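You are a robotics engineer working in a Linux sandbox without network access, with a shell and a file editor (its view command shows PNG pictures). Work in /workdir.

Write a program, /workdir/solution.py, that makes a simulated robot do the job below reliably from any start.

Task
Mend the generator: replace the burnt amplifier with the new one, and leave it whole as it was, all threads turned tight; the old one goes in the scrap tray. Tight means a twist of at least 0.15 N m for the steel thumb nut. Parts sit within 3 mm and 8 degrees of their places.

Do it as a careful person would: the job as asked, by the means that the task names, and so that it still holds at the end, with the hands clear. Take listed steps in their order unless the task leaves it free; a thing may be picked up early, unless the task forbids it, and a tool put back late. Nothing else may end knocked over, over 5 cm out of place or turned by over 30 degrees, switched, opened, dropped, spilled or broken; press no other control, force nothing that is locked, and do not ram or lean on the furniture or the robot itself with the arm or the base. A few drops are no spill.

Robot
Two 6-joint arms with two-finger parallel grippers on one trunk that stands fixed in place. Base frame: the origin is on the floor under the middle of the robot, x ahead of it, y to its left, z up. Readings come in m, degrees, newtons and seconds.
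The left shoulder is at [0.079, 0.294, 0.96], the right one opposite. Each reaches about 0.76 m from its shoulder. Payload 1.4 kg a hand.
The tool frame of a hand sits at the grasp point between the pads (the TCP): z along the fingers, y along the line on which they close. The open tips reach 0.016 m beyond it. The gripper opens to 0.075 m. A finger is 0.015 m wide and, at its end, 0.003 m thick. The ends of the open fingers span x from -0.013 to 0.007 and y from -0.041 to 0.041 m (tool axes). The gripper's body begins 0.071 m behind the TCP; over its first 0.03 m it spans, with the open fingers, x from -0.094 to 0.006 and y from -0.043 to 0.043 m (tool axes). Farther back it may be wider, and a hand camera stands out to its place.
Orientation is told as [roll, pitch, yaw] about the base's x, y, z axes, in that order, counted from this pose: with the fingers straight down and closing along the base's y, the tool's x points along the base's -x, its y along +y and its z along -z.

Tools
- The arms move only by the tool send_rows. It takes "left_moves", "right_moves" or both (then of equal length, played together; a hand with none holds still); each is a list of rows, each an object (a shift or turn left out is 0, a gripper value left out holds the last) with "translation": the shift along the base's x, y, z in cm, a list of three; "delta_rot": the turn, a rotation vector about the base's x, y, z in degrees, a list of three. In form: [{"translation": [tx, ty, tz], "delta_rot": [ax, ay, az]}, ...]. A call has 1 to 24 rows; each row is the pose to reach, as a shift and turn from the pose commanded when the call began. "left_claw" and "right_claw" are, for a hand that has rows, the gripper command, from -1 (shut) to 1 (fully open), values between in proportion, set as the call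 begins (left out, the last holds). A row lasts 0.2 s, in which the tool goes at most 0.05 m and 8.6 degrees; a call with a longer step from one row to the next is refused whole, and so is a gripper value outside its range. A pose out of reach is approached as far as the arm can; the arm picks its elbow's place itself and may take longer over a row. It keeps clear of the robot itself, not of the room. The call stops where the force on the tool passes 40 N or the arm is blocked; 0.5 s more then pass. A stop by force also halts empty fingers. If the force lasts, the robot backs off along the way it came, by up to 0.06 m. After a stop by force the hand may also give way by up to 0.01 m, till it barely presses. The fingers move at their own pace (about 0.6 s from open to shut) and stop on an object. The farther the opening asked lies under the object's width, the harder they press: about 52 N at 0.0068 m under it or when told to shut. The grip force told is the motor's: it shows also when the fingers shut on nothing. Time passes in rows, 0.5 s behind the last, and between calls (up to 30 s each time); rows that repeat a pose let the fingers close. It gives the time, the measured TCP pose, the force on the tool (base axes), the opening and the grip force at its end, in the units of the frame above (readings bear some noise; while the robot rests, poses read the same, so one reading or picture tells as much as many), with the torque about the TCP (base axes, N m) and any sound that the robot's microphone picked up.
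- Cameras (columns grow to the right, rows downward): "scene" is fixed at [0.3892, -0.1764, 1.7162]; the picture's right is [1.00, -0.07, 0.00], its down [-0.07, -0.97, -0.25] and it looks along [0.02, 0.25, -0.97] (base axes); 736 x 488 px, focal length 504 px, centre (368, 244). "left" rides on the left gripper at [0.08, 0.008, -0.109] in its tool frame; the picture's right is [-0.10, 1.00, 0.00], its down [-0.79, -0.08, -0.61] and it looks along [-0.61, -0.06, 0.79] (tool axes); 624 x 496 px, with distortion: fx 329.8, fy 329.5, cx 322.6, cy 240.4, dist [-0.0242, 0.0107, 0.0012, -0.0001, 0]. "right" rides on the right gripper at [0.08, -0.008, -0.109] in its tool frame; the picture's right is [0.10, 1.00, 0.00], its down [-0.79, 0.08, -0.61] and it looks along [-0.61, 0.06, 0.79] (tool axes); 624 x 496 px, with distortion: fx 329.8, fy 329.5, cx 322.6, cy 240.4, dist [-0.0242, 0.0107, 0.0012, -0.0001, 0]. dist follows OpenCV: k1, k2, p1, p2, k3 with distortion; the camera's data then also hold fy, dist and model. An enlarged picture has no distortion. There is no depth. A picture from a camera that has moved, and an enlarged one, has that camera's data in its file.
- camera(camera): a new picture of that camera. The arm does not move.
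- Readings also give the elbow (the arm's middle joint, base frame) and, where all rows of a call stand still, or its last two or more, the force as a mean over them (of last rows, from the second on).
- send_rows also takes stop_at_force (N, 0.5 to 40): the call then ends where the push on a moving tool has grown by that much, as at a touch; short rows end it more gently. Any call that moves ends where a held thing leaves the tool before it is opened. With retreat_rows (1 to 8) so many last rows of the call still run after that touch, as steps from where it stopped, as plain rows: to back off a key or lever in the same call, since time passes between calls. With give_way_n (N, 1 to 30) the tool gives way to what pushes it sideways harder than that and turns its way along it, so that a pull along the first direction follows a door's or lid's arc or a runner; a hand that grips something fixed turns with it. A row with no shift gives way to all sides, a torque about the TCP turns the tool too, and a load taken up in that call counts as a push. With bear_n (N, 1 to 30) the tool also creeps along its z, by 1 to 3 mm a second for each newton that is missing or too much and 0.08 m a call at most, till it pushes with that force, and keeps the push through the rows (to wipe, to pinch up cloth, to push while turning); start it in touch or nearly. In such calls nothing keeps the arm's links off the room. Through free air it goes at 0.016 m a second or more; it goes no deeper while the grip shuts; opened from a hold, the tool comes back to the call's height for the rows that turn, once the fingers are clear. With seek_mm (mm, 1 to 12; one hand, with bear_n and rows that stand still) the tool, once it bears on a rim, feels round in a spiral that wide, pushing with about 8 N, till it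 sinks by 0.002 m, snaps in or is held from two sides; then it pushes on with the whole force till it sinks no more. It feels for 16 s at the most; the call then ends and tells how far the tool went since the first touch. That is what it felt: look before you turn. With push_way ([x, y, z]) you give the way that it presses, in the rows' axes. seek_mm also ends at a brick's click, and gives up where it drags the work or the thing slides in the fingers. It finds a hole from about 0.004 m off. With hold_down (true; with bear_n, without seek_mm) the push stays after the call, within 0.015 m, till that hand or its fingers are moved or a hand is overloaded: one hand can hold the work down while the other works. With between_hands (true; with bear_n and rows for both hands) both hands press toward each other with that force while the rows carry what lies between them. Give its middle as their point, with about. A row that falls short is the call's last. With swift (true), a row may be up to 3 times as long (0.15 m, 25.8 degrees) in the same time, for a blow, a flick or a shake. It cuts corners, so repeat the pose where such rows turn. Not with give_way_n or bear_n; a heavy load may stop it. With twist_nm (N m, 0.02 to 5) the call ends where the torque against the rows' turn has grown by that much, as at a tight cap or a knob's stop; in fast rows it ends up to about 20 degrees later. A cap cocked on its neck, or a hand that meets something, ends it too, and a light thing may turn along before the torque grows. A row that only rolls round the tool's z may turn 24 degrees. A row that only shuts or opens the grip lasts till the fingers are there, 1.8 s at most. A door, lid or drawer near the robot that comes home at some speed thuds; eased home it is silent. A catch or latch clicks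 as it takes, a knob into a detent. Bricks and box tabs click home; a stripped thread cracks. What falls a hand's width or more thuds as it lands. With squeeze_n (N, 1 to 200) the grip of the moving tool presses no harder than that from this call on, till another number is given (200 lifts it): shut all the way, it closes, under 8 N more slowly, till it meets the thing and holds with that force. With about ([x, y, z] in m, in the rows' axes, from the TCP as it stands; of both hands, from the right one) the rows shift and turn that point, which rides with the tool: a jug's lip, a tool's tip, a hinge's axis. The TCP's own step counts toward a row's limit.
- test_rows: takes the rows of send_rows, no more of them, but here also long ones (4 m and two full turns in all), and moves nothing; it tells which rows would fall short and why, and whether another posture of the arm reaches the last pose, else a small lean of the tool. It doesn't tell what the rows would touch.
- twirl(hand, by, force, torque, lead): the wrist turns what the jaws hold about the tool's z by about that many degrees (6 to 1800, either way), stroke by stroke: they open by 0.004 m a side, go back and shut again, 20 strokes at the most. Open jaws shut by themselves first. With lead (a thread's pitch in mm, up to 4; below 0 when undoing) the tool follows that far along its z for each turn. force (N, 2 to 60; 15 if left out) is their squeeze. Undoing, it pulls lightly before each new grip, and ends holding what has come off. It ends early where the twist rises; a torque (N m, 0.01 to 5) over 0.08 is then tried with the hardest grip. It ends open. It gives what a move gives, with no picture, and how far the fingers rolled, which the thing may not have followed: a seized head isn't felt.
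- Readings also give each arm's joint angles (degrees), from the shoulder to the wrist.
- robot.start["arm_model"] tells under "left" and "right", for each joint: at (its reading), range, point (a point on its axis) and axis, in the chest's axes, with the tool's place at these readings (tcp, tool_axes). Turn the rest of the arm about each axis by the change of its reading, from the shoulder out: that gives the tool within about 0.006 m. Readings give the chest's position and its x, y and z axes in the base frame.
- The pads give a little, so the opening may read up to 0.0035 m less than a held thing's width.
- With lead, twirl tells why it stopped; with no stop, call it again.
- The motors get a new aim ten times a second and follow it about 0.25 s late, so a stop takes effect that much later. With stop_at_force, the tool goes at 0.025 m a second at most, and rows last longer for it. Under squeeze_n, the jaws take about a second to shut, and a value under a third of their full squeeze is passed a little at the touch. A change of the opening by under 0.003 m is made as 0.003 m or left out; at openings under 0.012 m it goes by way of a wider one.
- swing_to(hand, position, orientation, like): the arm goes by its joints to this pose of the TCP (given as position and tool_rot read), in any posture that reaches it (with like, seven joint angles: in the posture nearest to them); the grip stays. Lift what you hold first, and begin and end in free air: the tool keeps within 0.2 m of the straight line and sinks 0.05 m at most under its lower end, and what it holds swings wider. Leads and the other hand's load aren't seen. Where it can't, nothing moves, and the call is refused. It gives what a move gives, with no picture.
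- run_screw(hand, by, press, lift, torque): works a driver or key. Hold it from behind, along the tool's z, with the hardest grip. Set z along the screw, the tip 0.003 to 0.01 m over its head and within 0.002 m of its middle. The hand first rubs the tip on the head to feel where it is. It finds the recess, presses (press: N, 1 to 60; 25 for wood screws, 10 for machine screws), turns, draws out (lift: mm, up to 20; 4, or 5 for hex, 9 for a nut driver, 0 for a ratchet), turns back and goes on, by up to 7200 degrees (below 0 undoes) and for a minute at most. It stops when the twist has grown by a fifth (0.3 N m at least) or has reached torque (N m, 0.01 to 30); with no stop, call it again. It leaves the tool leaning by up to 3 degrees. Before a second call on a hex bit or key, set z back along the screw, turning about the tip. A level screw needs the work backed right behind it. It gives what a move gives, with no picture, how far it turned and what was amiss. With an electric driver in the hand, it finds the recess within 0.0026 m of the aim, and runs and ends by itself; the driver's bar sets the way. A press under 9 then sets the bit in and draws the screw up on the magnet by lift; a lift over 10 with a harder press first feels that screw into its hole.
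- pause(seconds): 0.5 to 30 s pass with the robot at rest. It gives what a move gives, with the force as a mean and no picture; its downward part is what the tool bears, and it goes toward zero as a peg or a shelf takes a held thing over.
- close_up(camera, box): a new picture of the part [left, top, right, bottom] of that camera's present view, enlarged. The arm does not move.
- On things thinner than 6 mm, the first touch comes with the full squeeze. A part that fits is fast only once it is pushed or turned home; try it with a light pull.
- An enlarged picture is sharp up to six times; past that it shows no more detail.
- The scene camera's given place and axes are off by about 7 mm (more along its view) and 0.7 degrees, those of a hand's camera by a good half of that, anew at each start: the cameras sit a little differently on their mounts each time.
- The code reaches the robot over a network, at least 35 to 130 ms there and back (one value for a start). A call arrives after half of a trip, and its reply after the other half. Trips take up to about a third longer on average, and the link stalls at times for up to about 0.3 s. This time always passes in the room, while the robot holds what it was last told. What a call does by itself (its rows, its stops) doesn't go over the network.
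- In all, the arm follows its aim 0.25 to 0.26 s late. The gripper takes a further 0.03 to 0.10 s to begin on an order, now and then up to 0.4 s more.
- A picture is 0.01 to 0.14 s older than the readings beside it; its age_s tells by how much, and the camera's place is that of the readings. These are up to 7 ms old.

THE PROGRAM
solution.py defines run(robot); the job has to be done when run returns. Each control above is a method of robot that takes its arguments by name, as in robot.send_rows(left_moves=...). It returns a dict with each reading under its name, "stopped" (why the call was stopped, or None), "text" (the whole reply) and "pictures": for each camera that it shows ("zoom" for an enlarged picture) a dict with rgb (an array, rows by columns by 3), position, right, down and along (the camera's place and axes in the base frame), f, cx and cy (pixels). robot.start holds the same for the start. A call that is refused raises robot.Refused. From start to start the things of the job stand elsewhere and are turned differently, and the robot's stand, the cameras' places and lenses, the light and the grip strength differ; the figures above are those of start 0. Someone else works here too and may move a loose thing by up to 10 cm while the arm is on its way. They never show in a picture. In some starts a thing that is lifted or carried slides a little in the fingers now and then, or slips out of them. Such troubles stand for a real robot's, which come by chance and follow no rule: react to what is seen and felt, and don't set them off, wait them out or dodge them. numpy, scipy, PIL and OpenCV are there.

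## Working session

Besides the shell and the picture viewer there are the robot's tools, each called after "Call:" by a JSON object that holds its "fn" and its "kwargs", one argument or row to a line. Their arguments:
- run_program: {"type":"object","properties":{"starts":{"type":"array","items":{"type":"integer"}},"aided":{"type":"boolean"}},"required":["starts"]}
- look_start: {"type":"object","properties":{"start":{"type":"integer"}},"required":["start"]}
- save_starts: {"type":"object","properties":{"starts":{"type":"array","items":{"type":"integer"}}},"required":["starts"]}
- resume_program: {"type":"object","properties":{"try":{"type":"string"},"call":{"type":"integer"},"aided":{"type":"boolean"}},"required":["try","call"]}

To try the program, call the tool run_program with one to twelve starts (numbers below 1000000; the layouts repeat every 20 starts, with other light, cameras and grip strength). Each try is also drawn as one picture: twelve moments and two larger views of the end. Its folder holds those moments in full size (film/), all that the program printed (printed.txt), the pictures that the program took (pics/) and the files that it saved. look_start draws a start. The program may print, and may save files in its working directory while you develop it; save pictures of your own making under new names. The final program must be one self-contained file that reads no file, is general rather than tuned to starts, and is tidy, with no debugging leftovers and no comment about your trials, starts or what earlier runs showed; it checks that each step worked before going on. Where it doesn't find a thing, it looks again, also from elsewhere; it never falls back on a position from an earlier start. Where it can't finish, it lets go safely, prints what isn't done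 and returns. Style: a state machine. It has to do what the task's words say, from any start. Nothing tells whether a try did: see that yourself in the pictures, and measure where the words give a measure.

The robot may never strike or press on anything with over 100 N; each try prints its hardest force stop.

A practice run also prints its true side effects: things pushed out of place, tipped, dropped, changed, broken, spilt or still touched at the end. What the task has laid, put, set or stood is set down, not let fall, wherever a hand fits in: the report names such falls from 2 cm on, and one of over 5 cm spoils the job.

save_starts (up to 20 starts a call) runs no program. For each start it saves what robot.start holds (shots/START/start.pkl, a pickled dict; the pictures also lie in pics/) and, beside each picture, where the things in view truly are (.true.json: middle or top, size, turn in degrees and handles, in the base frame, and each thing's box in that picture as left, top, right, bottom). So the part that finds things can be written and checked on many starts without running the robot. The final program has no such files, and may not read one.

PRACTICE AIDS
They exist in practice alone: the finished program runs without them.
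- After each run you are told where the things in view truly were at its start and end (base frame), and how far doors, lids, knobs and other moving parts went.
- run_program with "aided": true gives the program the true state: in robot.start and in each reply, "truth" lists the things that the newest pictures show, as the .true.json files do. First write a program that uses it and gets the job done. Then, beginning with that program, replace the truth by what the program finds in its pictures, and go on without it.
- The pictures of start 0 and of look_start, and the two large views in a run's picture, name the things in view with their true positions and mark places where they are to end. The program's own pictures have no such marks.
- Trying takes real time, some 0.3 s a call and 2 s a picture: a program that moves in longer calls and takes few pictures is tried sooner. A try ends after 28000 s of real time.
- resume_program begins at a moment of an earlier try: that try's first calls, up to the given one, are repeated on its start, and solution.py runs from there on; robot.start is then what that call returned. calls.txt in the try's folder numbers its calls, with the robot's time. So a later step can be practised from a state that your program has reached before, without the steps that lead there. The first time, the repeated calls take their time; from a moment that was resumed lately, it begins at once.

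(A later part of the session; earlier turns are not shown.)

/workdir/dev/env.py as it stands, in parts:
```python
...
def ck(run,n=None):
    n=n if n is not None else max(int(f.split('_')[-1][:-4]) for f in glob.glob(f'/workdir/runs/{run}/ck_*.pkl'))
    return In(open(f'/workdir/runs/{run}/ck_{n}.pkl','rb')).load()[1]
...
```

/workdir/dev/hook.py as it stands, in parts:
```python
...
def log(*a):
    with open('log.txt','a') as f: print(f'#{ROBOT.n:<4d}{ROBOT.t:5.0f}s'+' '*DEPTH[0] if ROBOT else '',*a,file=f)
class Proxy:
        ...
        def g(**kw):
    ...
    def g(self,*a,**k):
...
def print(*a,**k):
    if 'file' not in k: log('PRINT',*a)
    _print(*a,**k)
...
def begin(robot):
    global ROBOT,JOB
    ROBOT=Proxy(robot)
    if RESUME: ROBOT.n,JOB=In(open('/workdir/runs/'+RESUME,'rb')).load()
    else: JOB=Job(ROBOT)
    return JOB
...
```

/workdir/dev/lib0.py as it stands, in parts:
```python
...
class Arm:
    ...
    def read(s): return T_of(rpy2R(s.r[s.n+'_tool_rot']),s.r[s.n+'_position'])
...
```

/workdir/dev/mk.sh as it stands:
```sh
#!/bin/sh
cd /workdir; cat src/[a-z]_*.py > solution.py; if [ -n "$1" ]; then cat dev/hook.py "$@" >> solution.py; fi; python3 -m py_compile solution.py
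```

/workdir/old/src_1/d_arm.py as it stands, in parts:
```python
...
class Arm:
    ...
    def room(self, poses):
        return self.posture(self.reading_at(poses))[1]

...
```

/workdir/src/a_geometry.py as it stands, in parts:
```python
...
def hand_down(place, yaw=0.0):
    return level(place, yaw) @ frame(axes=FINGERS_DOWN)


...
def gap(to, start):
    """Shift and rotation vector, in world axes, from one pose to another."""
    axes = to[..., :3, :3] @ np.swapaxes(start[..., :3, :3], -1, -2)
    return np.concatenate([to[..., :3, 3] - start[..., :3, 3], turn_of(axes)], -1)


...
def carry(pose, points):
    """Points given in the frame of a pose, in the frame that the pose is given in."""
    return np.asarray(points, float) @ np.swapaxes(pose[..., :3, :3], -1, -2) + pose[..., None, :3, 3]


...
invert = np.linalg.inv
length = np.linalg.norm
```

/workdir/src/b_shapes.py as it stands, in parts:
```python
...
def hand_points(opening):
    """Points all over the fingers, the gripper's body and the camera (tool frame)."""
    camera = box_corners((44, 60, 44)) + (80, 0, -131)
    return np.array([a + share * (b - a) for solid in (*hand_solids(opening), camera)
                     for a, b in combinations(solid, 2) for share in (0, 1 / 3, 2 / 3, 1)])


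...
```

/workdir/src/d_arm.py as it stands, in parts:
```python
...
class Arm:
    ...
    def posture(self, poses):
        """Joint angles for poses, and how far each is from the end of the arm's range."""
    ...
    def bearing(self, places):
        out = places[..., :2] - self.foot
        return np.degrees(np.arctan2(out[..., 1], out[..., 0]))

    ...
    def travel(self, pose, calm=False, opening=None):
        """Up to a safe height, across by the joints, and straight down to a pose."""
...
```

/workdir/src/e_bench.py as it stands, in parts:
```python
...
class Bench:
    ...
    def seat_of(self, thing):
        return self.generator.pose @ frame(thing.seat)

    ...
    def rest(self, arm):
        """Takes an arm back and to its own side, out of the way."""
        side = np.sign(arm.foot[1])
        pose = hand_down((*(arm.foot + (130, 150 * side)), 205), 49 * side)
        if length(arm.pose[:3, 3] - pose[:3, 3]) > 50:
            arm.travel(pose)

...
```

```bash
cd /workdir && awk '/SCRAP_AMP/{f=1} /FIT_COVER/{f=0} f' runs/026_start20/log.txt | cut -c1-190 | grep -v "sight l surprise.*hand"
```

```text
#167   390s ===== SCRAP_AMPLIFIER
#170   398s sight r surprise [21.9 -6.3 -0.6 -2.5  0.4 -6.8] 
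#172   401s sight r surprise [-2.  -4.4 -1.1 -0.2 -0.  -0. ] 
#174   405s sight r surprise [-0.8  1.5  0.4  0.1  0.   0.4] 
#174   405s inspect R scrap tray
#177   408s  measure: scrap tray True m=1.00 s=1.00 G[246.6 -25.1  -0.2  -0.2   0.   72.8] d[ 1.2 -1.8 -0.2]
#177   408s take burnt amplifier .
#177   408s  taking: left yaw-0 lean0
#178   415s  taking: left yaw-0 lean0
#185   429s  shut_on: hand[ 0.1 15.9 38.4] y-0 l0 F[-0.2  0.6  0.5] Mz-0.02 op23.0 part[-0.  -0.  -0.1] tilt[ 0.2 -0.2] y-0.4
#185   429s  pull_out L
#186   433s   !! heard: pop
#186   433s lay L G[-162  -73    0]y30l0
#188   436s  regard: True m=0.65 s=0.99 grip[ 0.  -0.3 26. ] tilt[ 0.1 -0.1] moved[ 2.3 -1.1 -0.3  0.  -0.1  0.2]
#191   443s take burnt amplifier .
#191   443s  taking: right yaw-0 lean7
#192   447s  inspect R burnt amplifier
#196   453s   measure: burnt amplifier True m=0.81 s=1.00 G[-162.   -70.1   -0.2    0.2    0.3   30.3] d[ 0.2 -0.1 -0.2]
#196   453s  taking: right yaw-0 lean7
#199   460s  measure: burnt amplifier True m=0.68 s=1.00 G[-163.6  -72.9   -1.     0.2   -0.9   30.2] d[-3.2 -0.7 -0.8]
#204   472s  measure: burnt amplifier True m=0.91 s=1.00 G[-162.6  -70.6    0.3    0.1    0.2   30.2] d[2.4 0.8 1.3]
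#204   472s PRINT Trouble in 'lay the burnt amplifier in the scrap tray': the fingers did not get round the burnt amplifier.
#204   472s ===== SCRAP_AMPLIFIER
#204   472s inspect R scrap tray
#207   476s  measure: scrap tray True m=1.00 s=0.50 G[247.5 -24.5   0.3   0.1  -0.2  73. ] d[ 3.1 -4.8  0.3]
#207   476s take burnt amplifier .
#207   476s  taking: right yaw-0 lean7
#207   476s  inspect R burnt amplifier
#210   482s   measure: burnt amplifier True m=0.83 s=1.00 G[-161.3  -70.1   -0.1    0.2    0.4   30.2] d[ 1.2 -0.6 -0.1]
#210   482s  taking: right yaw-0 lean7
#213   490s  measure: burnt amplifier True m=0.88 s=1.00 G[-162.2  -69.8    0.5    0.     0.3   30. ] d[-0.4  0.8  0.7]
#217   498s  measure: burnt amplifier True m=0.89 s=1.00 G[-161.7  -70.2    0.5    0.     0.2   30.1] d[ 0.  -0.6 -0.1]
#218   500s  shut_on: hand[-160.3  -68.9   27.4] y30 l7 F[-1.9 -3.2  0.2] Mz0.00 op23.0
#218   500s lay R G[247 -24   4]y-47l0
#220   504s  regard: True m=0.94 s=1.00 grip[ 0.9 -0.1 24.8] tilt[ 5.6 -0.4] moved[ 0.   2.6  1.5  1.4 -0.5  0.2]
#223   511s ===== FIT_AMPLIFIER
#223   511s fit_part new amplifier
#223   511s  insert new amplifier
#223   511s   take new amplifier .
#223   511s    taking: right yaw-0 lean35
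#223   511s    inspect R new amplifier
#226   517s     measure: new amplifier True m=0.96 s=1.00 G[158.7  81.9   0.2  -0.1  -0.3  81.6] d[ 0.7 -0.7  0.2]
#226   517s    taking: right yaw-0 lean35
#228   522s    measure: new amplifier True m=0.93 s=1.00 G[163.2  82.8   0.2   0.   -0.6  81.5] d[ 3.7 -2.7 -0.1]
#231   528s    measure: new amplifier True m=0.83 s=1.00 G[161.   79.3  -0.4  -0.2  -0.4  81.8] d[-4.  -0.7 -0.6]
#234   535s    shut_on: hand[159.7  71.6  28.4] y82 l35 F[ 0.  -0.6  0.5] Mz-0.02 op22.9
#234   535s   lay R G[-174  -62    0]y120l0
#236   540s    regard: True m=0.79 s=0.96 grip[ 8.2 -0.6 27.6] tilt[-32.5   1.1] moved[ 0.6 -0.  -0.9  0.1 -1.2 -0.6]
#239   546s   take new amplifier .
#239   546s    taking: left yaw180 lean0
#241   553s    inspect L new amplifier
#244   556s     measure: new amplifier True m=0.86 s=1.00 G[-173.1  -65.5   -1.1   -0.2    0.1  119.5] d[ 0.  -0.7 -1.1]
#244   556s    taking: left yaw180 lean0
#247   563s    measure: new amplifier True m=0.98 s=1.00 G[-172.7  -64.7   -0.9    0.3    0.1  119.6] d[0.8 0.3 0.3]
#249   567s    measure: new amplifier True m=0.98 s=1.00 G[-172.6  -64.    -0.6    0.1   -0.   120. ] d[0.6 0.3 0.3]
#250   568s    shut_on: hand[-173.1  -64.6   26.5] y-60 l0 F[ 0.2 -0.6 -0.4] Mz-0.03 op23.0
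#252   575s   send: hand[ 1.2 16.1 55.7] y-0 l0 F[-0.9  0.3 -0.8] Mz-0.07 op23.0 part[ 1.2  0.2 15.8] tilt[-0. -0.] y180.0
#254   575s   regard: True m=0.98 s=1.00 grip[ 0.4 -0.  27. ] tilt[-0.3 -0. ] moved[-0.4  0.4  0.   0.2  0.2  0.2]
#255   578s   send: hand[ 1.8 15.9 49.7] y-0 l0 F[-0.9 -0.6  0.8] Mz0.01 op23.0 part[ 1.5 -0.2  9.9] tilt[ 0. -0.] y179.9
#257   580s   send: hand[ 0.7 15.8 48. ] y-0 l0 F[-1.2  0.  -0.9] Mz-0.02 op23.0 part[ 0.2 -0.3  8.2] tilt[0.4 0.1] y-180.0
#259   583s   send: hand[ 3.1 16.7 49.7] y-0 l1 F[ 0.7 -0.9 -0.4] Mz-0.02 op23.0 part[3.  0.7 9.9] tilt[-0.4 -0.1] y179.9
#261   585s   send: hand[-2.1 15.8 46.4] y-0 l1 F[-2.3  1.3  5.8] Mz-0.03 op23.0 part[-3.1 -0.5  6.6] tilt[1.4 0.4] y179.9
#262   588s   send: hand[-2.1 15.2 46.1] y-0 l0 F[0.3 0.2 6.8] Mz0.00 op23.0 part[-2.7 -0.9  6.3] tilt[0.6 0.1] y-179.8
#263   592s   send: hand[-0.1 16.3 54.4] y-0 l0 F[ 1.2 -0.8 -0.1] Mz0.00 op23.0 part[-0.4  0.2 14.6] tilt[ 0. -0.] y-179.9
#265   592s   regard: True m=0.99 s=1.00 grip[ 0.5 -0.2 26.9] tilt[-0.6 -0. ] moved[-0.1 -0.   0.1  0.2  0.2  0. ]
#266   595s   send: hand[ 0.5 16.8 49. ] y-0 l1 F[-0.3  0.5 -1.6] Mz0.00 op23.0 part[0.2 0.7 9.3] tilt[-0. -0.] y-179.9
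#268   598s   send: hand[ 1.  16.2 50.5] y-0 l0 F[ 1.  -0.9  0. ] Mz-0.01 op23.0 part[ 0.7 -0.  10.8] tilt[0.1 0. ] y179.8
#270   600s   send: hand[ 3.  16.8 48.4] y-0 l1 F[ 0.8 -0.5  0.3] Mz-0.02 op23.0 part[3.  0.7 8.7] tilt[-0.4 -0.1] y179.9
#272   603s   send: hand[ 1.  16.6 46.4] y-0 l0 F[-3.4  1.7  4.7] Mz0.00 op23.0 part[0.6 0.4 6.7] tilt[0.4 0.2] y-179.9
#273   606s   send: hand[ 0.9 17.1 46.3] y-0 l1 F[0.5 0.5 6.9] Mz0.00 op23.0 part[0.8 1.  6.5] tilt[-0.2 -0. ] y-179.8
#274   609s   send: hand[-0.4 16.6 53.2] y0 l0 F[ 3.1 -1.5  0.5] Mz0.02 op23.0 part[-0.8  0.4 13.5] tilt[0.3 0.1] y-179.6
#276   609s   regard: True m=0.99 s=1.00 grip[ 0.5 -0.2 26.9] tilt[-0.7 -0. ] moved[-0.   0.   0.   0.1  0.1  0. ]
#277   613s   send: hand[ 2.6 16.4 48.8] y-0 l1 F[ 0.2 -0.1  0. ] Mz-0.02 op23.0 part[2.4 0.3 9.1] tilt[0. 0.] y180.0
#279   615s   send: hand[ 1.5 16.2 48.1] y-0 l1 F[-1.5  0.1  0.1] Mz0.02 op23.0 part[1.3 0.  8.4] tilt[0. 0.] y-179.9
#281   618s   send: hand[ 1.4 16.8 48.6] y-0 l1 F[ 4.2 -3.  -0.8] Mz-0.03 op23.0 part[1.1 0.7 8.9] tilt[0.1 0. ] y179.9
#283   620s   send: hand[-0.2 17.2 46.1] y-0 l0 F[-3.1  1.2  2.9] Mz-0.01 op23.0 part[-0.8  1.   6.5] tilt[0.8 0.1] y-179.9
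#284   623s   send: hand[-0.1 17.  45.8] y-0 l1 F[0.4 0.1 5.6] Mz0.00 op23.0 part[-0.4  0.9  6.1] tilt[ 0.1 -0.2] y180.0
#285   627s   send: hand[-0.3 16.7 55.9] y0 l1 F[ 3.2 -0.3 -0.4] Mz-0.01 op23.0 part[-0.5  0.6 16.2] tilt[-0.  -0.1] y-179.6
#287   627s   regard: True m=0.99 s=1.00 grip[ 0.5  0.  26.9] tilt[-0.7 -0. ] moved[0.1 0.1 0.  0.  0.  0. ]
#288   630s   send: hand[ 1.1 17.5 50.5] y0 l1 F[ 1.9 -1.6  0. ] Mz-0.02 op23.0 part[ 1.   1.5 10.9] tilt[-0.2  0. ] y-179.7
#290   633s   send: hand[ 1.5 15.8 49.7] y-0 l1 F[ 3.4 -1.9 -0.5] Mz0.02 op23.0 part[ 1.3 -0.2 10.1] tilt[-0.  -0.1] y-179.9
#292   635s   send: hand[-0.8 17.3 45.1] y0 l0 F[-3.   1.4  2. ] Mz0.01 op23.0 part[-1.3  1.2  5.4] tilt[0.7 0.1] y-179.6
#293   638s   send: hand[-0.6 17.6 43.9] y0 l0 F[-3.6  0.7  6.5] Mz-0.04 op23.0 part[-1.   1.6  4.2] tilt[0.4 0. ] y-179.7
#294   642s   !! heard: snap
#294   642s   send: hand[-0.3 15.6 38. ] y-0 l0 F[-6.3  3.6 14.7] Mz-0.01 op23.0 part[-0.8 -0.4 -1.7] tilt[ 0.6 -0.1] y-180.0
#295   645s   send: hand[-0.1 16.4 39.8] y-0 l0 F[ 4.4 -2.5  0.1] Mz0.06 op23.0 part[-0.5  0.5  0.2] tilt[ 0.4 -0.2] y-179.8
#299   648s  offset_of: new amplifier [-0.4  0.8  0.8  0.6  0.8 -0.1] m=1.00 s=1.00 true [([0, 16, 23], 0, 0)]
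```

```bash
cd /workdir && cat > dev/z2.py <<'E'
import re
def run(robot):
    J=begin(robot); b=J.bench
    b.rest(b.arms[1]); b.rest(b.arms[0])
    first=[True]
    for a,ys in ((b.arms[0],(-50,40,130,220,320)),(b.arms[1],(-150,0,100,170))):
        a.travel(hand_down((330,0,130),a.bearing(np.array([330,0,0]))))
        def test(x,y,z,dy):
            p=np.array([x,y,z],float); T=hand_down(p,a.bearing(p)+dy); g=gap(T,a.command)
            r=robot.test_rows(**{a.side+'_moves':[dict(translation=list(g[:3]/10),delta_rot=list(g[3:]))]})
            if first[0]: log(r['text'],list(r)); first[0]=False
            return r['text'],T
        for y in ys:
            for dy in (-90,-45,0,45,90):
                lo,hi=100,340; why=''
                for _ in range(5):
                    x=(lo+hi)/2; t,T=test(x,y,19,dy)
                    if 'short' in t: lo=x; why=t
                    else: hi=x
                p=np.array([hi,y,19.]); T=hand_down(p,a.bearing(p)+dy); j,room=a.posture(T)
                log(a.side,y,dy,'minx',hi,'minpt',carry(T,hand_points(40))[:,0].min().round(),'d',length(p[:2]-a.foot).round(),j,room.round(),re.findall(r'\(([^;]*)',why)[:1])
        b.rest(a)
    log(b.arms[0].limits)
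E
dev/mk.sh dev/z2.py
```

```text
(no output)
```

Call:
{"fn": "run_program", "kwargs": {
  "starts": [22]
}}

```text
start 22: the program ran to its end; ended at 51 s after 231 calls; force stops 0; side effects: none; picture: runs/028_start22/film.png
truly, at the start (base frame, m): generator cover middle [0.336, 0.088, 0.79], turned -45.0 degrees; amplifier middle [0.431, -0.111, 0.756], turned 12.0 degrees; steel thumb nut middle [0.315, 0.149, 0.792], turned -45.0 degrees; steel thumb nut middle [0.397, 0.067, 0.792], turned -45.0 degrees; ribbed knob middle [0.295, 0.09, 0.794], turned -45.0 degrees; ribbed knob middle [0.337, 0.047, 0.794], turned -45.0 degrees; scrap tray top [0.488, 0.024, 0.75], turned 19.0 degrees; generator case middle [0.336, 0.088, 0.771], turned -45.0 degrees; repair work board middle [0.35, 0.103, 0.747], turned -45.0 degrees; generator leaflet middle [0.487, 0.379, 0.873], turned -43.0 degrees; scrap tray middle [0.488, 0.024, 0.758], turned -161.0 degrees; folded club t-shirt middle [0.161, 0.567, 0.771], turned -44.0 degrees
truly, at the end (base frame, m): generator cover middle [0.336, 0.088, 0.79], turned -45.0 degrees; amplifier middle [0.431, -0.111, 0.756], turned 12.0 degrees; steel thumb nut middle [0.315, 0.149, 0.792], turned -45.0 degrees; steel thumb nut middle [0.397, 0.067, 0.792], turned -45.0 degrees; ribbed knob middle [0.295, 0.09, 0.794], turned -45.0 degrees; ribbed knob middle [0.337, 0.047, 0.794], turned -45.0 degrees; scrap tray top [0.488, 0.024, 0.75], turned 19.0 degrees; folded club t-shirt middle [0.161, 0.567, 0.771], turned -44.0 degrees; folded club t-shirt middle [0.164, 0.576, 0.75], turned -46.0 degrees; generator leaflet middle [0.487, 0.379, 0.873], turned -43.0 degrees; generator case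 middle [0.336, 0.088, 0.771], turned -45.0 degrees; repair work board middle [0.35, 0.103, 0.747], turned -45.0 degrees
```

```bash
cd /workdir && cut -c1-230 runs/028_start22/log.txt
```

```text
#3      11s left hand would fall short: row 1 (row 1: the arm would meet the robot's body; short by 0.06 m and 39.0 degrees; no clear posture reaches the last pose from here) ['stopped', 'text', 'left hand would fall short', 'pict
#3      11s left -50 -90 minx 280.0 minpt 170.0 d 414.0 [ 63.9  45.1  92.7  42.2  90.  -83.9] 29.0 ["row 1: the arm would meet the robot's body"]
#3      11s left -50 -45 minx 250.0 minpt 168.0 d 399.0 [ 65.6  47.8  87.4  44.7  90.  -40.9] 43.0 ["row 1: the arm would meet the robot's body"]
#3      11s left -50 0 minx 227.5 minpt 156.0 d 388.0 [64.4 48.1 86.9 45.  90.   0. ] 43.0 ["row 1: the arm would meet the robot's body"]
#3      11s left -50 45 minx 197.5 minpt 92.0 d 376.0 [64.2 43.7 95.2 41.1 90.  40.6] 47.0 ["row 1: the arm would meet the robot's body"]
#3      11s left -50 90 minx 190.0 minpt 84.0 d 374.0 [ 62.9  38.2 105.6  36.2  90.   83.3] 30.0 ["row 1: the arm would meet the robot's body"]
#3      11s left 40 -90 minx 280.0 minpt 171.0 d 341.0 [ 57.1  32.9 115.2  31.9  90.  -82.6] 30.0 ["row 1: the arm would meet the robot's body"]
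#3      11s left 40 -45 minx 242.5 minpt 169.0 d 318.0 [ 60.   33.9 113.3  32.8  90.  -39.9] 40.0 ["row 1: the arm would meet the robot's body"]
#3      11s left 40 0 minx 220.0 minpt 141.0 d 306.0 [ 58.4  33.8 113.5  32.6  90.    0. ] 39.0 ["row 1: the arm would meet the robot's body"]
#3      11s left 40 45 minx 190.0 minpt 84.0 d 291.0 [ 57.9  29.7 120.8  29.5  90.   39.5] 32.0 ["row 1: the arm would meet the robot's body"]
#3      11s left 40 90 minx 197.5 minpt 93.0 d 294.0 [ 53.6  25.7 127.7  26.5  90.   81.5] 25.0 ["row 1: the arm would meet the robot's body"]
#3      11s left 130 -90 minx 272.5 minpt 168.0 d 272.0 [ 47.9  22.4 133.3  24.3  90.  -80.8] 20.0 ["row 1: the arm would meet the robot's body"]
#3      11s left 130 -45 minx 227.5 minpt 169.0 d 239.0 [ 52.   21.7 134.4  23.9  90.  -38.4] 19.0 ["row 1: the arm would meet the robot's body"]
#3      11s left 130 0 minx 212.5 minpt 122.0 d 229.0 [ 48.1  21.9 134.2  24.   90.    0. ] 19.0 ["row 1: the arm would meet the robot's body"]
#3      11s left 130 45 minx 182.5 minpt 77.0 d 210.0 [ 46.9  17.3 141.5  21.2  90.   37.7] 11.0 ["row 1: the arm would meet the robot's body"]
#3      11s left 130 90 minx 212.5 minpt 117.0 d 229.0 [ 37.3  15.7 143.9  20.4  90.   79.1] 9.0 ["row 1: the arm would meet the robot's body"]
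#3      11s left 220 -90 minx 257.5 minpt 168.0 d 213.0 [ 33.8  13.2 147.5  19.2  90.  -78.3] 5.0 ["row 1: the arm would meet the robot's body"]
#3      11s left 220 -45 minx 227.5 minpt 165.0 d 186.0 [ 33.8  13.4 147.2  19.3  90.  -36.8] 6.0 ["row 1: the arm would meet the robot's body"]
#3      11s left 220 0 minx 205.0 minpt 101.0 d 166.0 [ 29.   11.9 149.4  18.7  90.    0. ] 4.0 ["row 1: the arm would meet the robot's body"]
#3      11s left 220 45 minx 190.0 minpt 84.0 d 153.0 [ 22.1   7.9 154.8  17.3  90.   35.4] -2.0 ["row 1: the arm would meet the robot's body"]
#3      11s left 220 90 minx 220.0 minpt 147.0 d 179.0 [ 12.9   7.5 155.2  17.2  90.   76.2] -2.0 ["row 1: the arm would meet the robot's body"]
#3      11s left 320 -90 minx 227.5 minpt 169.0 d 169.0 [  7.9   5.7 157.5  16.8  90.  -75.4] -5.0 ["row 1: the arm would meet the robot's body"]
#3      11s left 320 -45 minx 212.5 minpt 113.0 d 154.0 [  2.2   8.1 154.5  17.4  90.  -35.4] -2.0 ["row 1: the arm would meet the robot's body"]
#3      11s left 320 0 minx 205.0 minpt 100.0 d 146.0 [ -7.7   8.6 153.9  17.5  90.    0. ] -1.0 ["row 1: the arm would meet the robot's body"]
#3      11s left 320 45 minx 220.0 minpt 134.0 d 161.0 [-16.2   9.4 152.9  17.8  90.   35.8] 0.0 ["row 1: the arm would meet the robot's body"]
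#3      11s left 320 90 minx 242.5 minpt 175.0 d 184.0 [-19.6   8.3 154.2  17.4  90.   76.6] -1.0 ["row 1: the arm would meet the robot's body"]
#5      35s right -150 -90 minx 212.5 minpt 120.0 d 214.0 [ 32.8  13.3 147.4  19.2  90.   78.4] 6.0 ["row 1: the arm would meet the robot's body"]
#5      35s right -150 -45 minx 182.5 minpt 78.0 d 193.0 [ 42.8  14.7 145.4  19.9  90.   37.1] 8.0 ["row 1: the arm would meet the robot's body"]
#5      35s right -150 0 minx 212.5 minpt 119.0 d 214.0 [ 44.5  19.6 137.9  22.5  90.    0. ] 15.0 ["row 1: the arm would meet the robot's body"]
#5      35s right -150 45 minx 227.5 minpt 169.0 d 225.0 [ 48.7  19.6 137.9  22.5  90.  -38.1] 15.0 ["row 1: the arm would meet the robot's body"]
#5      35s right -150 90 minx 272.5 minpt 171.0 d 260.0 [ 44.8  20.5 136.4  23.1  90.  -80.4] 17.0 ["row 1: the arm would meet the robot's body"]
#5      35s right 0 -90 minx 197.5 minpt 92.0 d 330.0 [ 57.7  31.1 118.3  30.5  90.   82.4] 31.0 ["row 1: the arm would meet the robot's body"]
#5      35s right 0 -45 minx 197.5 minpt 91.0 d 330.0 [ 60.4  35.8 109.9  34.3  90.   40.1] 43.0 ["row 1: the arm would meet the robot's body"]
#5      35s right 0 0 minx 227.5 minpt 152.0 d 343.0 [ 60.8  40.  102.2  37.8  90.    0. ] 50.0 ["row 1: the arm would meet the robot's body"]
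#5      35s right 0 45 minx 250.0 minpt 173.0 d 355.0 [ 62.2  40.  102.2  37.8  90.  -40.4] 50.0 ["row 1: the arm would meet the robot's body"]
#5      35s right 0 90 minx 280.0 minpt 170.0 d 372.0 [ 60.5  37.8 106.2  35.9  90.  -83.2] 30.0 ["row 1: the arm would meet the robot's body"]
#5      35s right 100 -90 minx 190.0 minpt 84.0 d 420.0 [66.  46.3 90.4 43.3 90.  84. ] 29.0 ["row 1: the arm would meet the robot's body"]
#5      35s right 100 -45 minx 197.5 minpt 93.0 d 423.0 [67.1 52.7 78.  49.3 90.  41.1] 39.0 ["row 1: the arm would meet the robot's body"]
#5      35s right 100 0 minx 227.5 minpt 160.0 d 433.0 [67.3 57.9 67.9 54.2 90.   0. ] 34.0 ["row 1: the arm would meet the robot's body"]
#5      35s right 100 45 minx 257.5 minpt 172.0 d 446.0 [ 67.4  58.   67.7  54.3  90.  -41.3] 34.0 ["row 1: the arm would meet the robot's body"]
#5      35s right 100 90 minx 280.0 minpt 170.0 d 456.0 [ 66.7  53.5  76.6  50.   90.  -84.5] 29.0 ["row 1: the arm would meet the robot's body"]
#5      35s right 170 -90 minx 190.0 minpt 84.0 d 487.0 [69.4 61.  61.8 57.2 90.  84.8] 28.0 ["row 1: the arm would meet the robot's body"]
#5      35s right 170 -45 minx 205.0 minpt 101.0 d 492.0 [69.4 73.5 36.9 69.5 90.  41.6] 13.0 ["row 1: the arm would meet the robot's body"]
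#5      35s right 170 0 minx 340 minpt 262.0 d 547.0 [59.2 74.7 35.  67.4 90.   0. ] -90.0 ["row 1: the arm can't take that pose from this posture"]
#5      35s right 170 45 minx 340 minpt 261.0 d 547.0 [ 62.3  74.8  35.   67.9  90.  -42.2] -90.0 ['row 1: joint 4 at its end (1 is at the shoulder)']
#5      35s right 170 90 minx 280.0 minpt 170.0 d 519.0 [ 69.7  71.9  40.2  67.9  90.  -85.1] 16.0 ["row 1: the arm would meet the robot's body"]
#6      51s [[-148.  -88.    2.  -88.    2. -118.]
 [ 173.  118.  175.   88.  178.  118.]]
```

```bash
cd /workdir && cat > /tmp/a.py <<'E'
exec(open('/workdir/dev/env.py').read())
J=ck('026_start20',429); a=J.bench.arms[0]
for d in range(400,481,10):
    o=[d]
    for z in (59,90,105):
        p=np.array([*(a.foot+d*np.array([.87,-.5])),z]); j,r=a.posture(hand_down(p,a.bearing(p)+np.array([0,110.]))); o+=[z,j[0,2:4],r[0].round(),'elbow110',j[1,2].round()]
    print(*o)
for run in ('026_start20','026_start28','026_start33','026_start26','026_start37'):
    J=ck(run,sorted(int(f.split('_')[-1][:-4]) for f in glob.glob(f'/workdir/runs/{run}/ck_*.pkl'))[4]); b=J.bench
    print(run,[length(b.seat_of(n)[:2,3]-b.arms[0].foot).round() for n in b.nuts],J.home is not None)
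print(a.pivots, a.tool[:3,3]); print((invert(a.tool)@np.c_[a.pivots,np.ones(6)].T).T)
E
python3 /tmp/a.py; head -40 runs/026_start26/log.txt | cut -c1-170
```

```text
400 59 [79.4 53.9] 34.0 elbow110 100.0 90 [76.4 59.4] 29.0 elbow110 97.0 105 [74.6 62.2] 26.0 elbow110 95.0
410 59 [75.3 55.8] 32.0 elbow110 96.0 90 [72.1 61.3] 27.0 elbow110 94.0 105 [70.2 64.1] 24.0 elbow110 92.0
420 59 [70.8 57.9] 30.0 elbow110 93.0 90 [67.6 63.3] 25.0 elbow110 90.0 105 [65.6 66.2] 22.0 elbow110 89.0
430 59 [66.1 60.1] 28.0 elbow110 90.0 90 [62.6 65.6] 22.0 elbow110 87.0 105 [60.4 68.5] 20.0 elbow110 85.0
440 59 [60.8 62.5] 25.0 elbow110 86.0 90 [57.  68.1] 20.0 elbow110 83.0 105 [54.7 71.1] 17.0 elbow110 81.0
450 59 [55.  65.3] 23.0 elbow110 82.0 90 [50.7 71.1] 17.0 elbow110 79.0 105 [48.  74.2] 14.0 elbow110 77.0
460 59 [48.2 68.6] 19.0 elbow110 78.0 90 [43.1 74.7] 13.0 elbow110 75.0 105 [39.7 78.1] 10.0 elbow110 73.0
470 59 [39.8 72.7] 15.0 elbow110 74.0 90 [32.8 79.7] 8.0 elbow110 71.0 105 [27.  84.3] 3.0 elbow110 69.0
480 59 [26.9 79.1] 3.0 elbow110 69.0 90 [10.5 90.6] -90.0 elbow110 66.0 105 [10.  92.9] -90.0 elbow110 64.0
026_start20 [np.float64(381.0), np.float64(490.0)] False
026_start28 [np.float64(374.0), np.float64(471.0)] False
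026_start33 [np.float64(380.0), np.float64(486.0)] False
026_start26 [np.float64(351.0), np.float64(463.0)] True
026_start37 [np.float64(259.0), np.float64(370.0)] False
[[ 60.  300.  173. ]
 [ 79.3 294.8 213.9]
 [162.9 272.6 463.3]
 [406.6 207.8 461.4]
 [443.6 198.  386.8]
 [405.  208.6 352.1]] [359.3 210.4 221.7]
[[ 298.8   88.5   53.8    1. ]
 [ 280.    83.8   12.6    1. ]
 [ 199.7   65.1 -238.1    1. ]
 [ -44.1    0.7 -240.3    1. ]
 [ -82.1  -10.1 -166.3    1. ]
 [ -44.     0.  -131.     1. ]]
#0       0s ===== SURVEY
#0       0s find generator
#2       0s  measure: generator False m=0.11 s=1.00 G[647.3 173.8  -0.7   0.9  -2.6 -42.9] d[ 2.3 -2.2 -0.7]
#3       0s  measure: generator True m=0.95 s=1.00 G[ 0.   0.   0.  -0.4  0.3 -0. ] d[-0.9 -0.1  1.3]
#6       7s sight l surprise [-10.7   8.2  -0.2   1.4  -1.1   1.4] 
#8      10s sight l surprise [-1.1 -1.8  0.5  0.1 -0.  -0.4] 
#10     14s sight l surprise [-0.8  0.7 -0.8  0.2  0.   0.4] 
#13     18s measure: scrap tray True m=0.98 s=0.76 G[237.4 -40.3  -0.5   0.2   0.  131.3] d[ -4.  -10.3  -0.5]
#14     18s measure: new amplifier False m=0.30 s=1.00 G[ 110.1 -112.7    0.2   -0.4   -0.2   89.4] d[-1.4 -0.6  0.2]
#15     18s measure: new amplifier False m=0.29 s=1.00 G[ 100.1 -108.6   -1.4    1.4   -0.8   93.6] d[ 6.3  1.8 -1.4]
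#16     18s measure: new amplifier False m=0.08 s=1.00 G[100.8 -86.4  -1.9  -0.2   0.2 119.4] d[-0.1 -6.9 -1.9]
#17     18s measure: new amplifier False m=0.11 s=1.00 G[ 87.1 -98.4   1.4  -0.1  -0.1 -26.3] d[ 1.3 -4.3  1.4]
#20     26s measure: new amplifier False m=0.21 s=0.68 G[ 117.3 -116.6    1.6    0.5   -0.1   15.4] d[ 2.5 -1.   1.6]
#21     26s measure: new amplifier False m=0.12 s=1.00 G[  86.8 -125.9   -0.4    0.2    0.3   18.3] d[ 4.2  0.4 -0.4]
#22     26s measure: new amplifier False m=0.21 s=1.00 G[  91.6 -116.4    1.6   -0.5    0.5  111.4] d[-0.7  2.2  1.6]
#23     26s measure: new amplifier False m=0.39 s=0.21 G[111.9 -88.   -0.1   0.1  -0.2  58.5] d[ 2.2  0.7 -0.1]
#26     33s measure: new amplifier False m=0.20 s=1.00 G[-11.3 193.5   1.8  -0.4   0.1  90.4] d[-1.2  0.9  1.8]
#27     33s measure: new amplifier False m=0.20 s=1.00 G[-23.7 194.5   0.6  -0.2  -0.1  90.4] d[ 1.1 -0.2  0.6]
#28     33s measure: new amplifier False m=0.21 s=1.00 G[ 24.3 204.7 -12.9   0.2  -0.2  90.4] d[ 20.   -4.3 -12.9]
#29     33s measure: new amplifier False m=0.22 s=1.00 G[ 49.4 203.8 -11.5   0.2  -0.4  90.4] d[  8.6   4.5 -11.5]
#32     39s measure: new amplifier True m=0.86 s=0.72 G[ 109.1 -110.5   -4.     0.4   -0.6   95.3] d[ 2.4 -5.8 -4. ]
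#34     43s ===== DRAW_NEAR
#34     43s shift_generator G[-92 -12   0]y-0l0 10
#34     43s  taking: left yaw-90 lean0
#41     59s  shut_on: hand[ 0.  12.8 59. ] y-90 l0 F[-0.5  0.3 -0.1] Mz0.04 op46.8
#44     68s  !! stopped in row 8 (left hand): the held thing left the tool; the commanded pose is now the measured one
#44     68s PRINT Trouble in 'bring the generator within reach': the left arm stopped: stopped in row 8 (left hand): the held thing left the tool; the commanded pose is n
#44     68s ===== DRAW_NEAR
#45     69s shift_generator G[-79 -19   0]y-0l0 10
#45     69s  taking: left yaw90 lean0
#55     94s  shut_on: hand[-0.4 12.5 57.2] y90 l0 F[-5.8  2.2 -0.4] Mz0.03 op46.6
#62    114s ===== PULL_KNOBS
#62    114s take pitch knob
#62    114s  taking: left yaw45 lean0
#62    114s  taking: left yaw45 lean0
#68    127s  shut_on: hand[-29.5 -27.1  60.4] y45 l0 F[-0.7 -0.5  1.3] Mz0.00 op20.7 part[-0.   0.4  0.2] tilt[-0.  0.] y-0.1
#68    127s  pull_out L
#69    130s   !! heard: pop
#69    130s lay L G[-6 92  0]y0l0
#71    134s  regard: True m=1.00 s=0.96 grip[ 0.3 -0.3 21.1] tilt[0.1 0.2] moved[ 0.5 -0.3 -0.9 -0.2 -0.1 -0. ]
```

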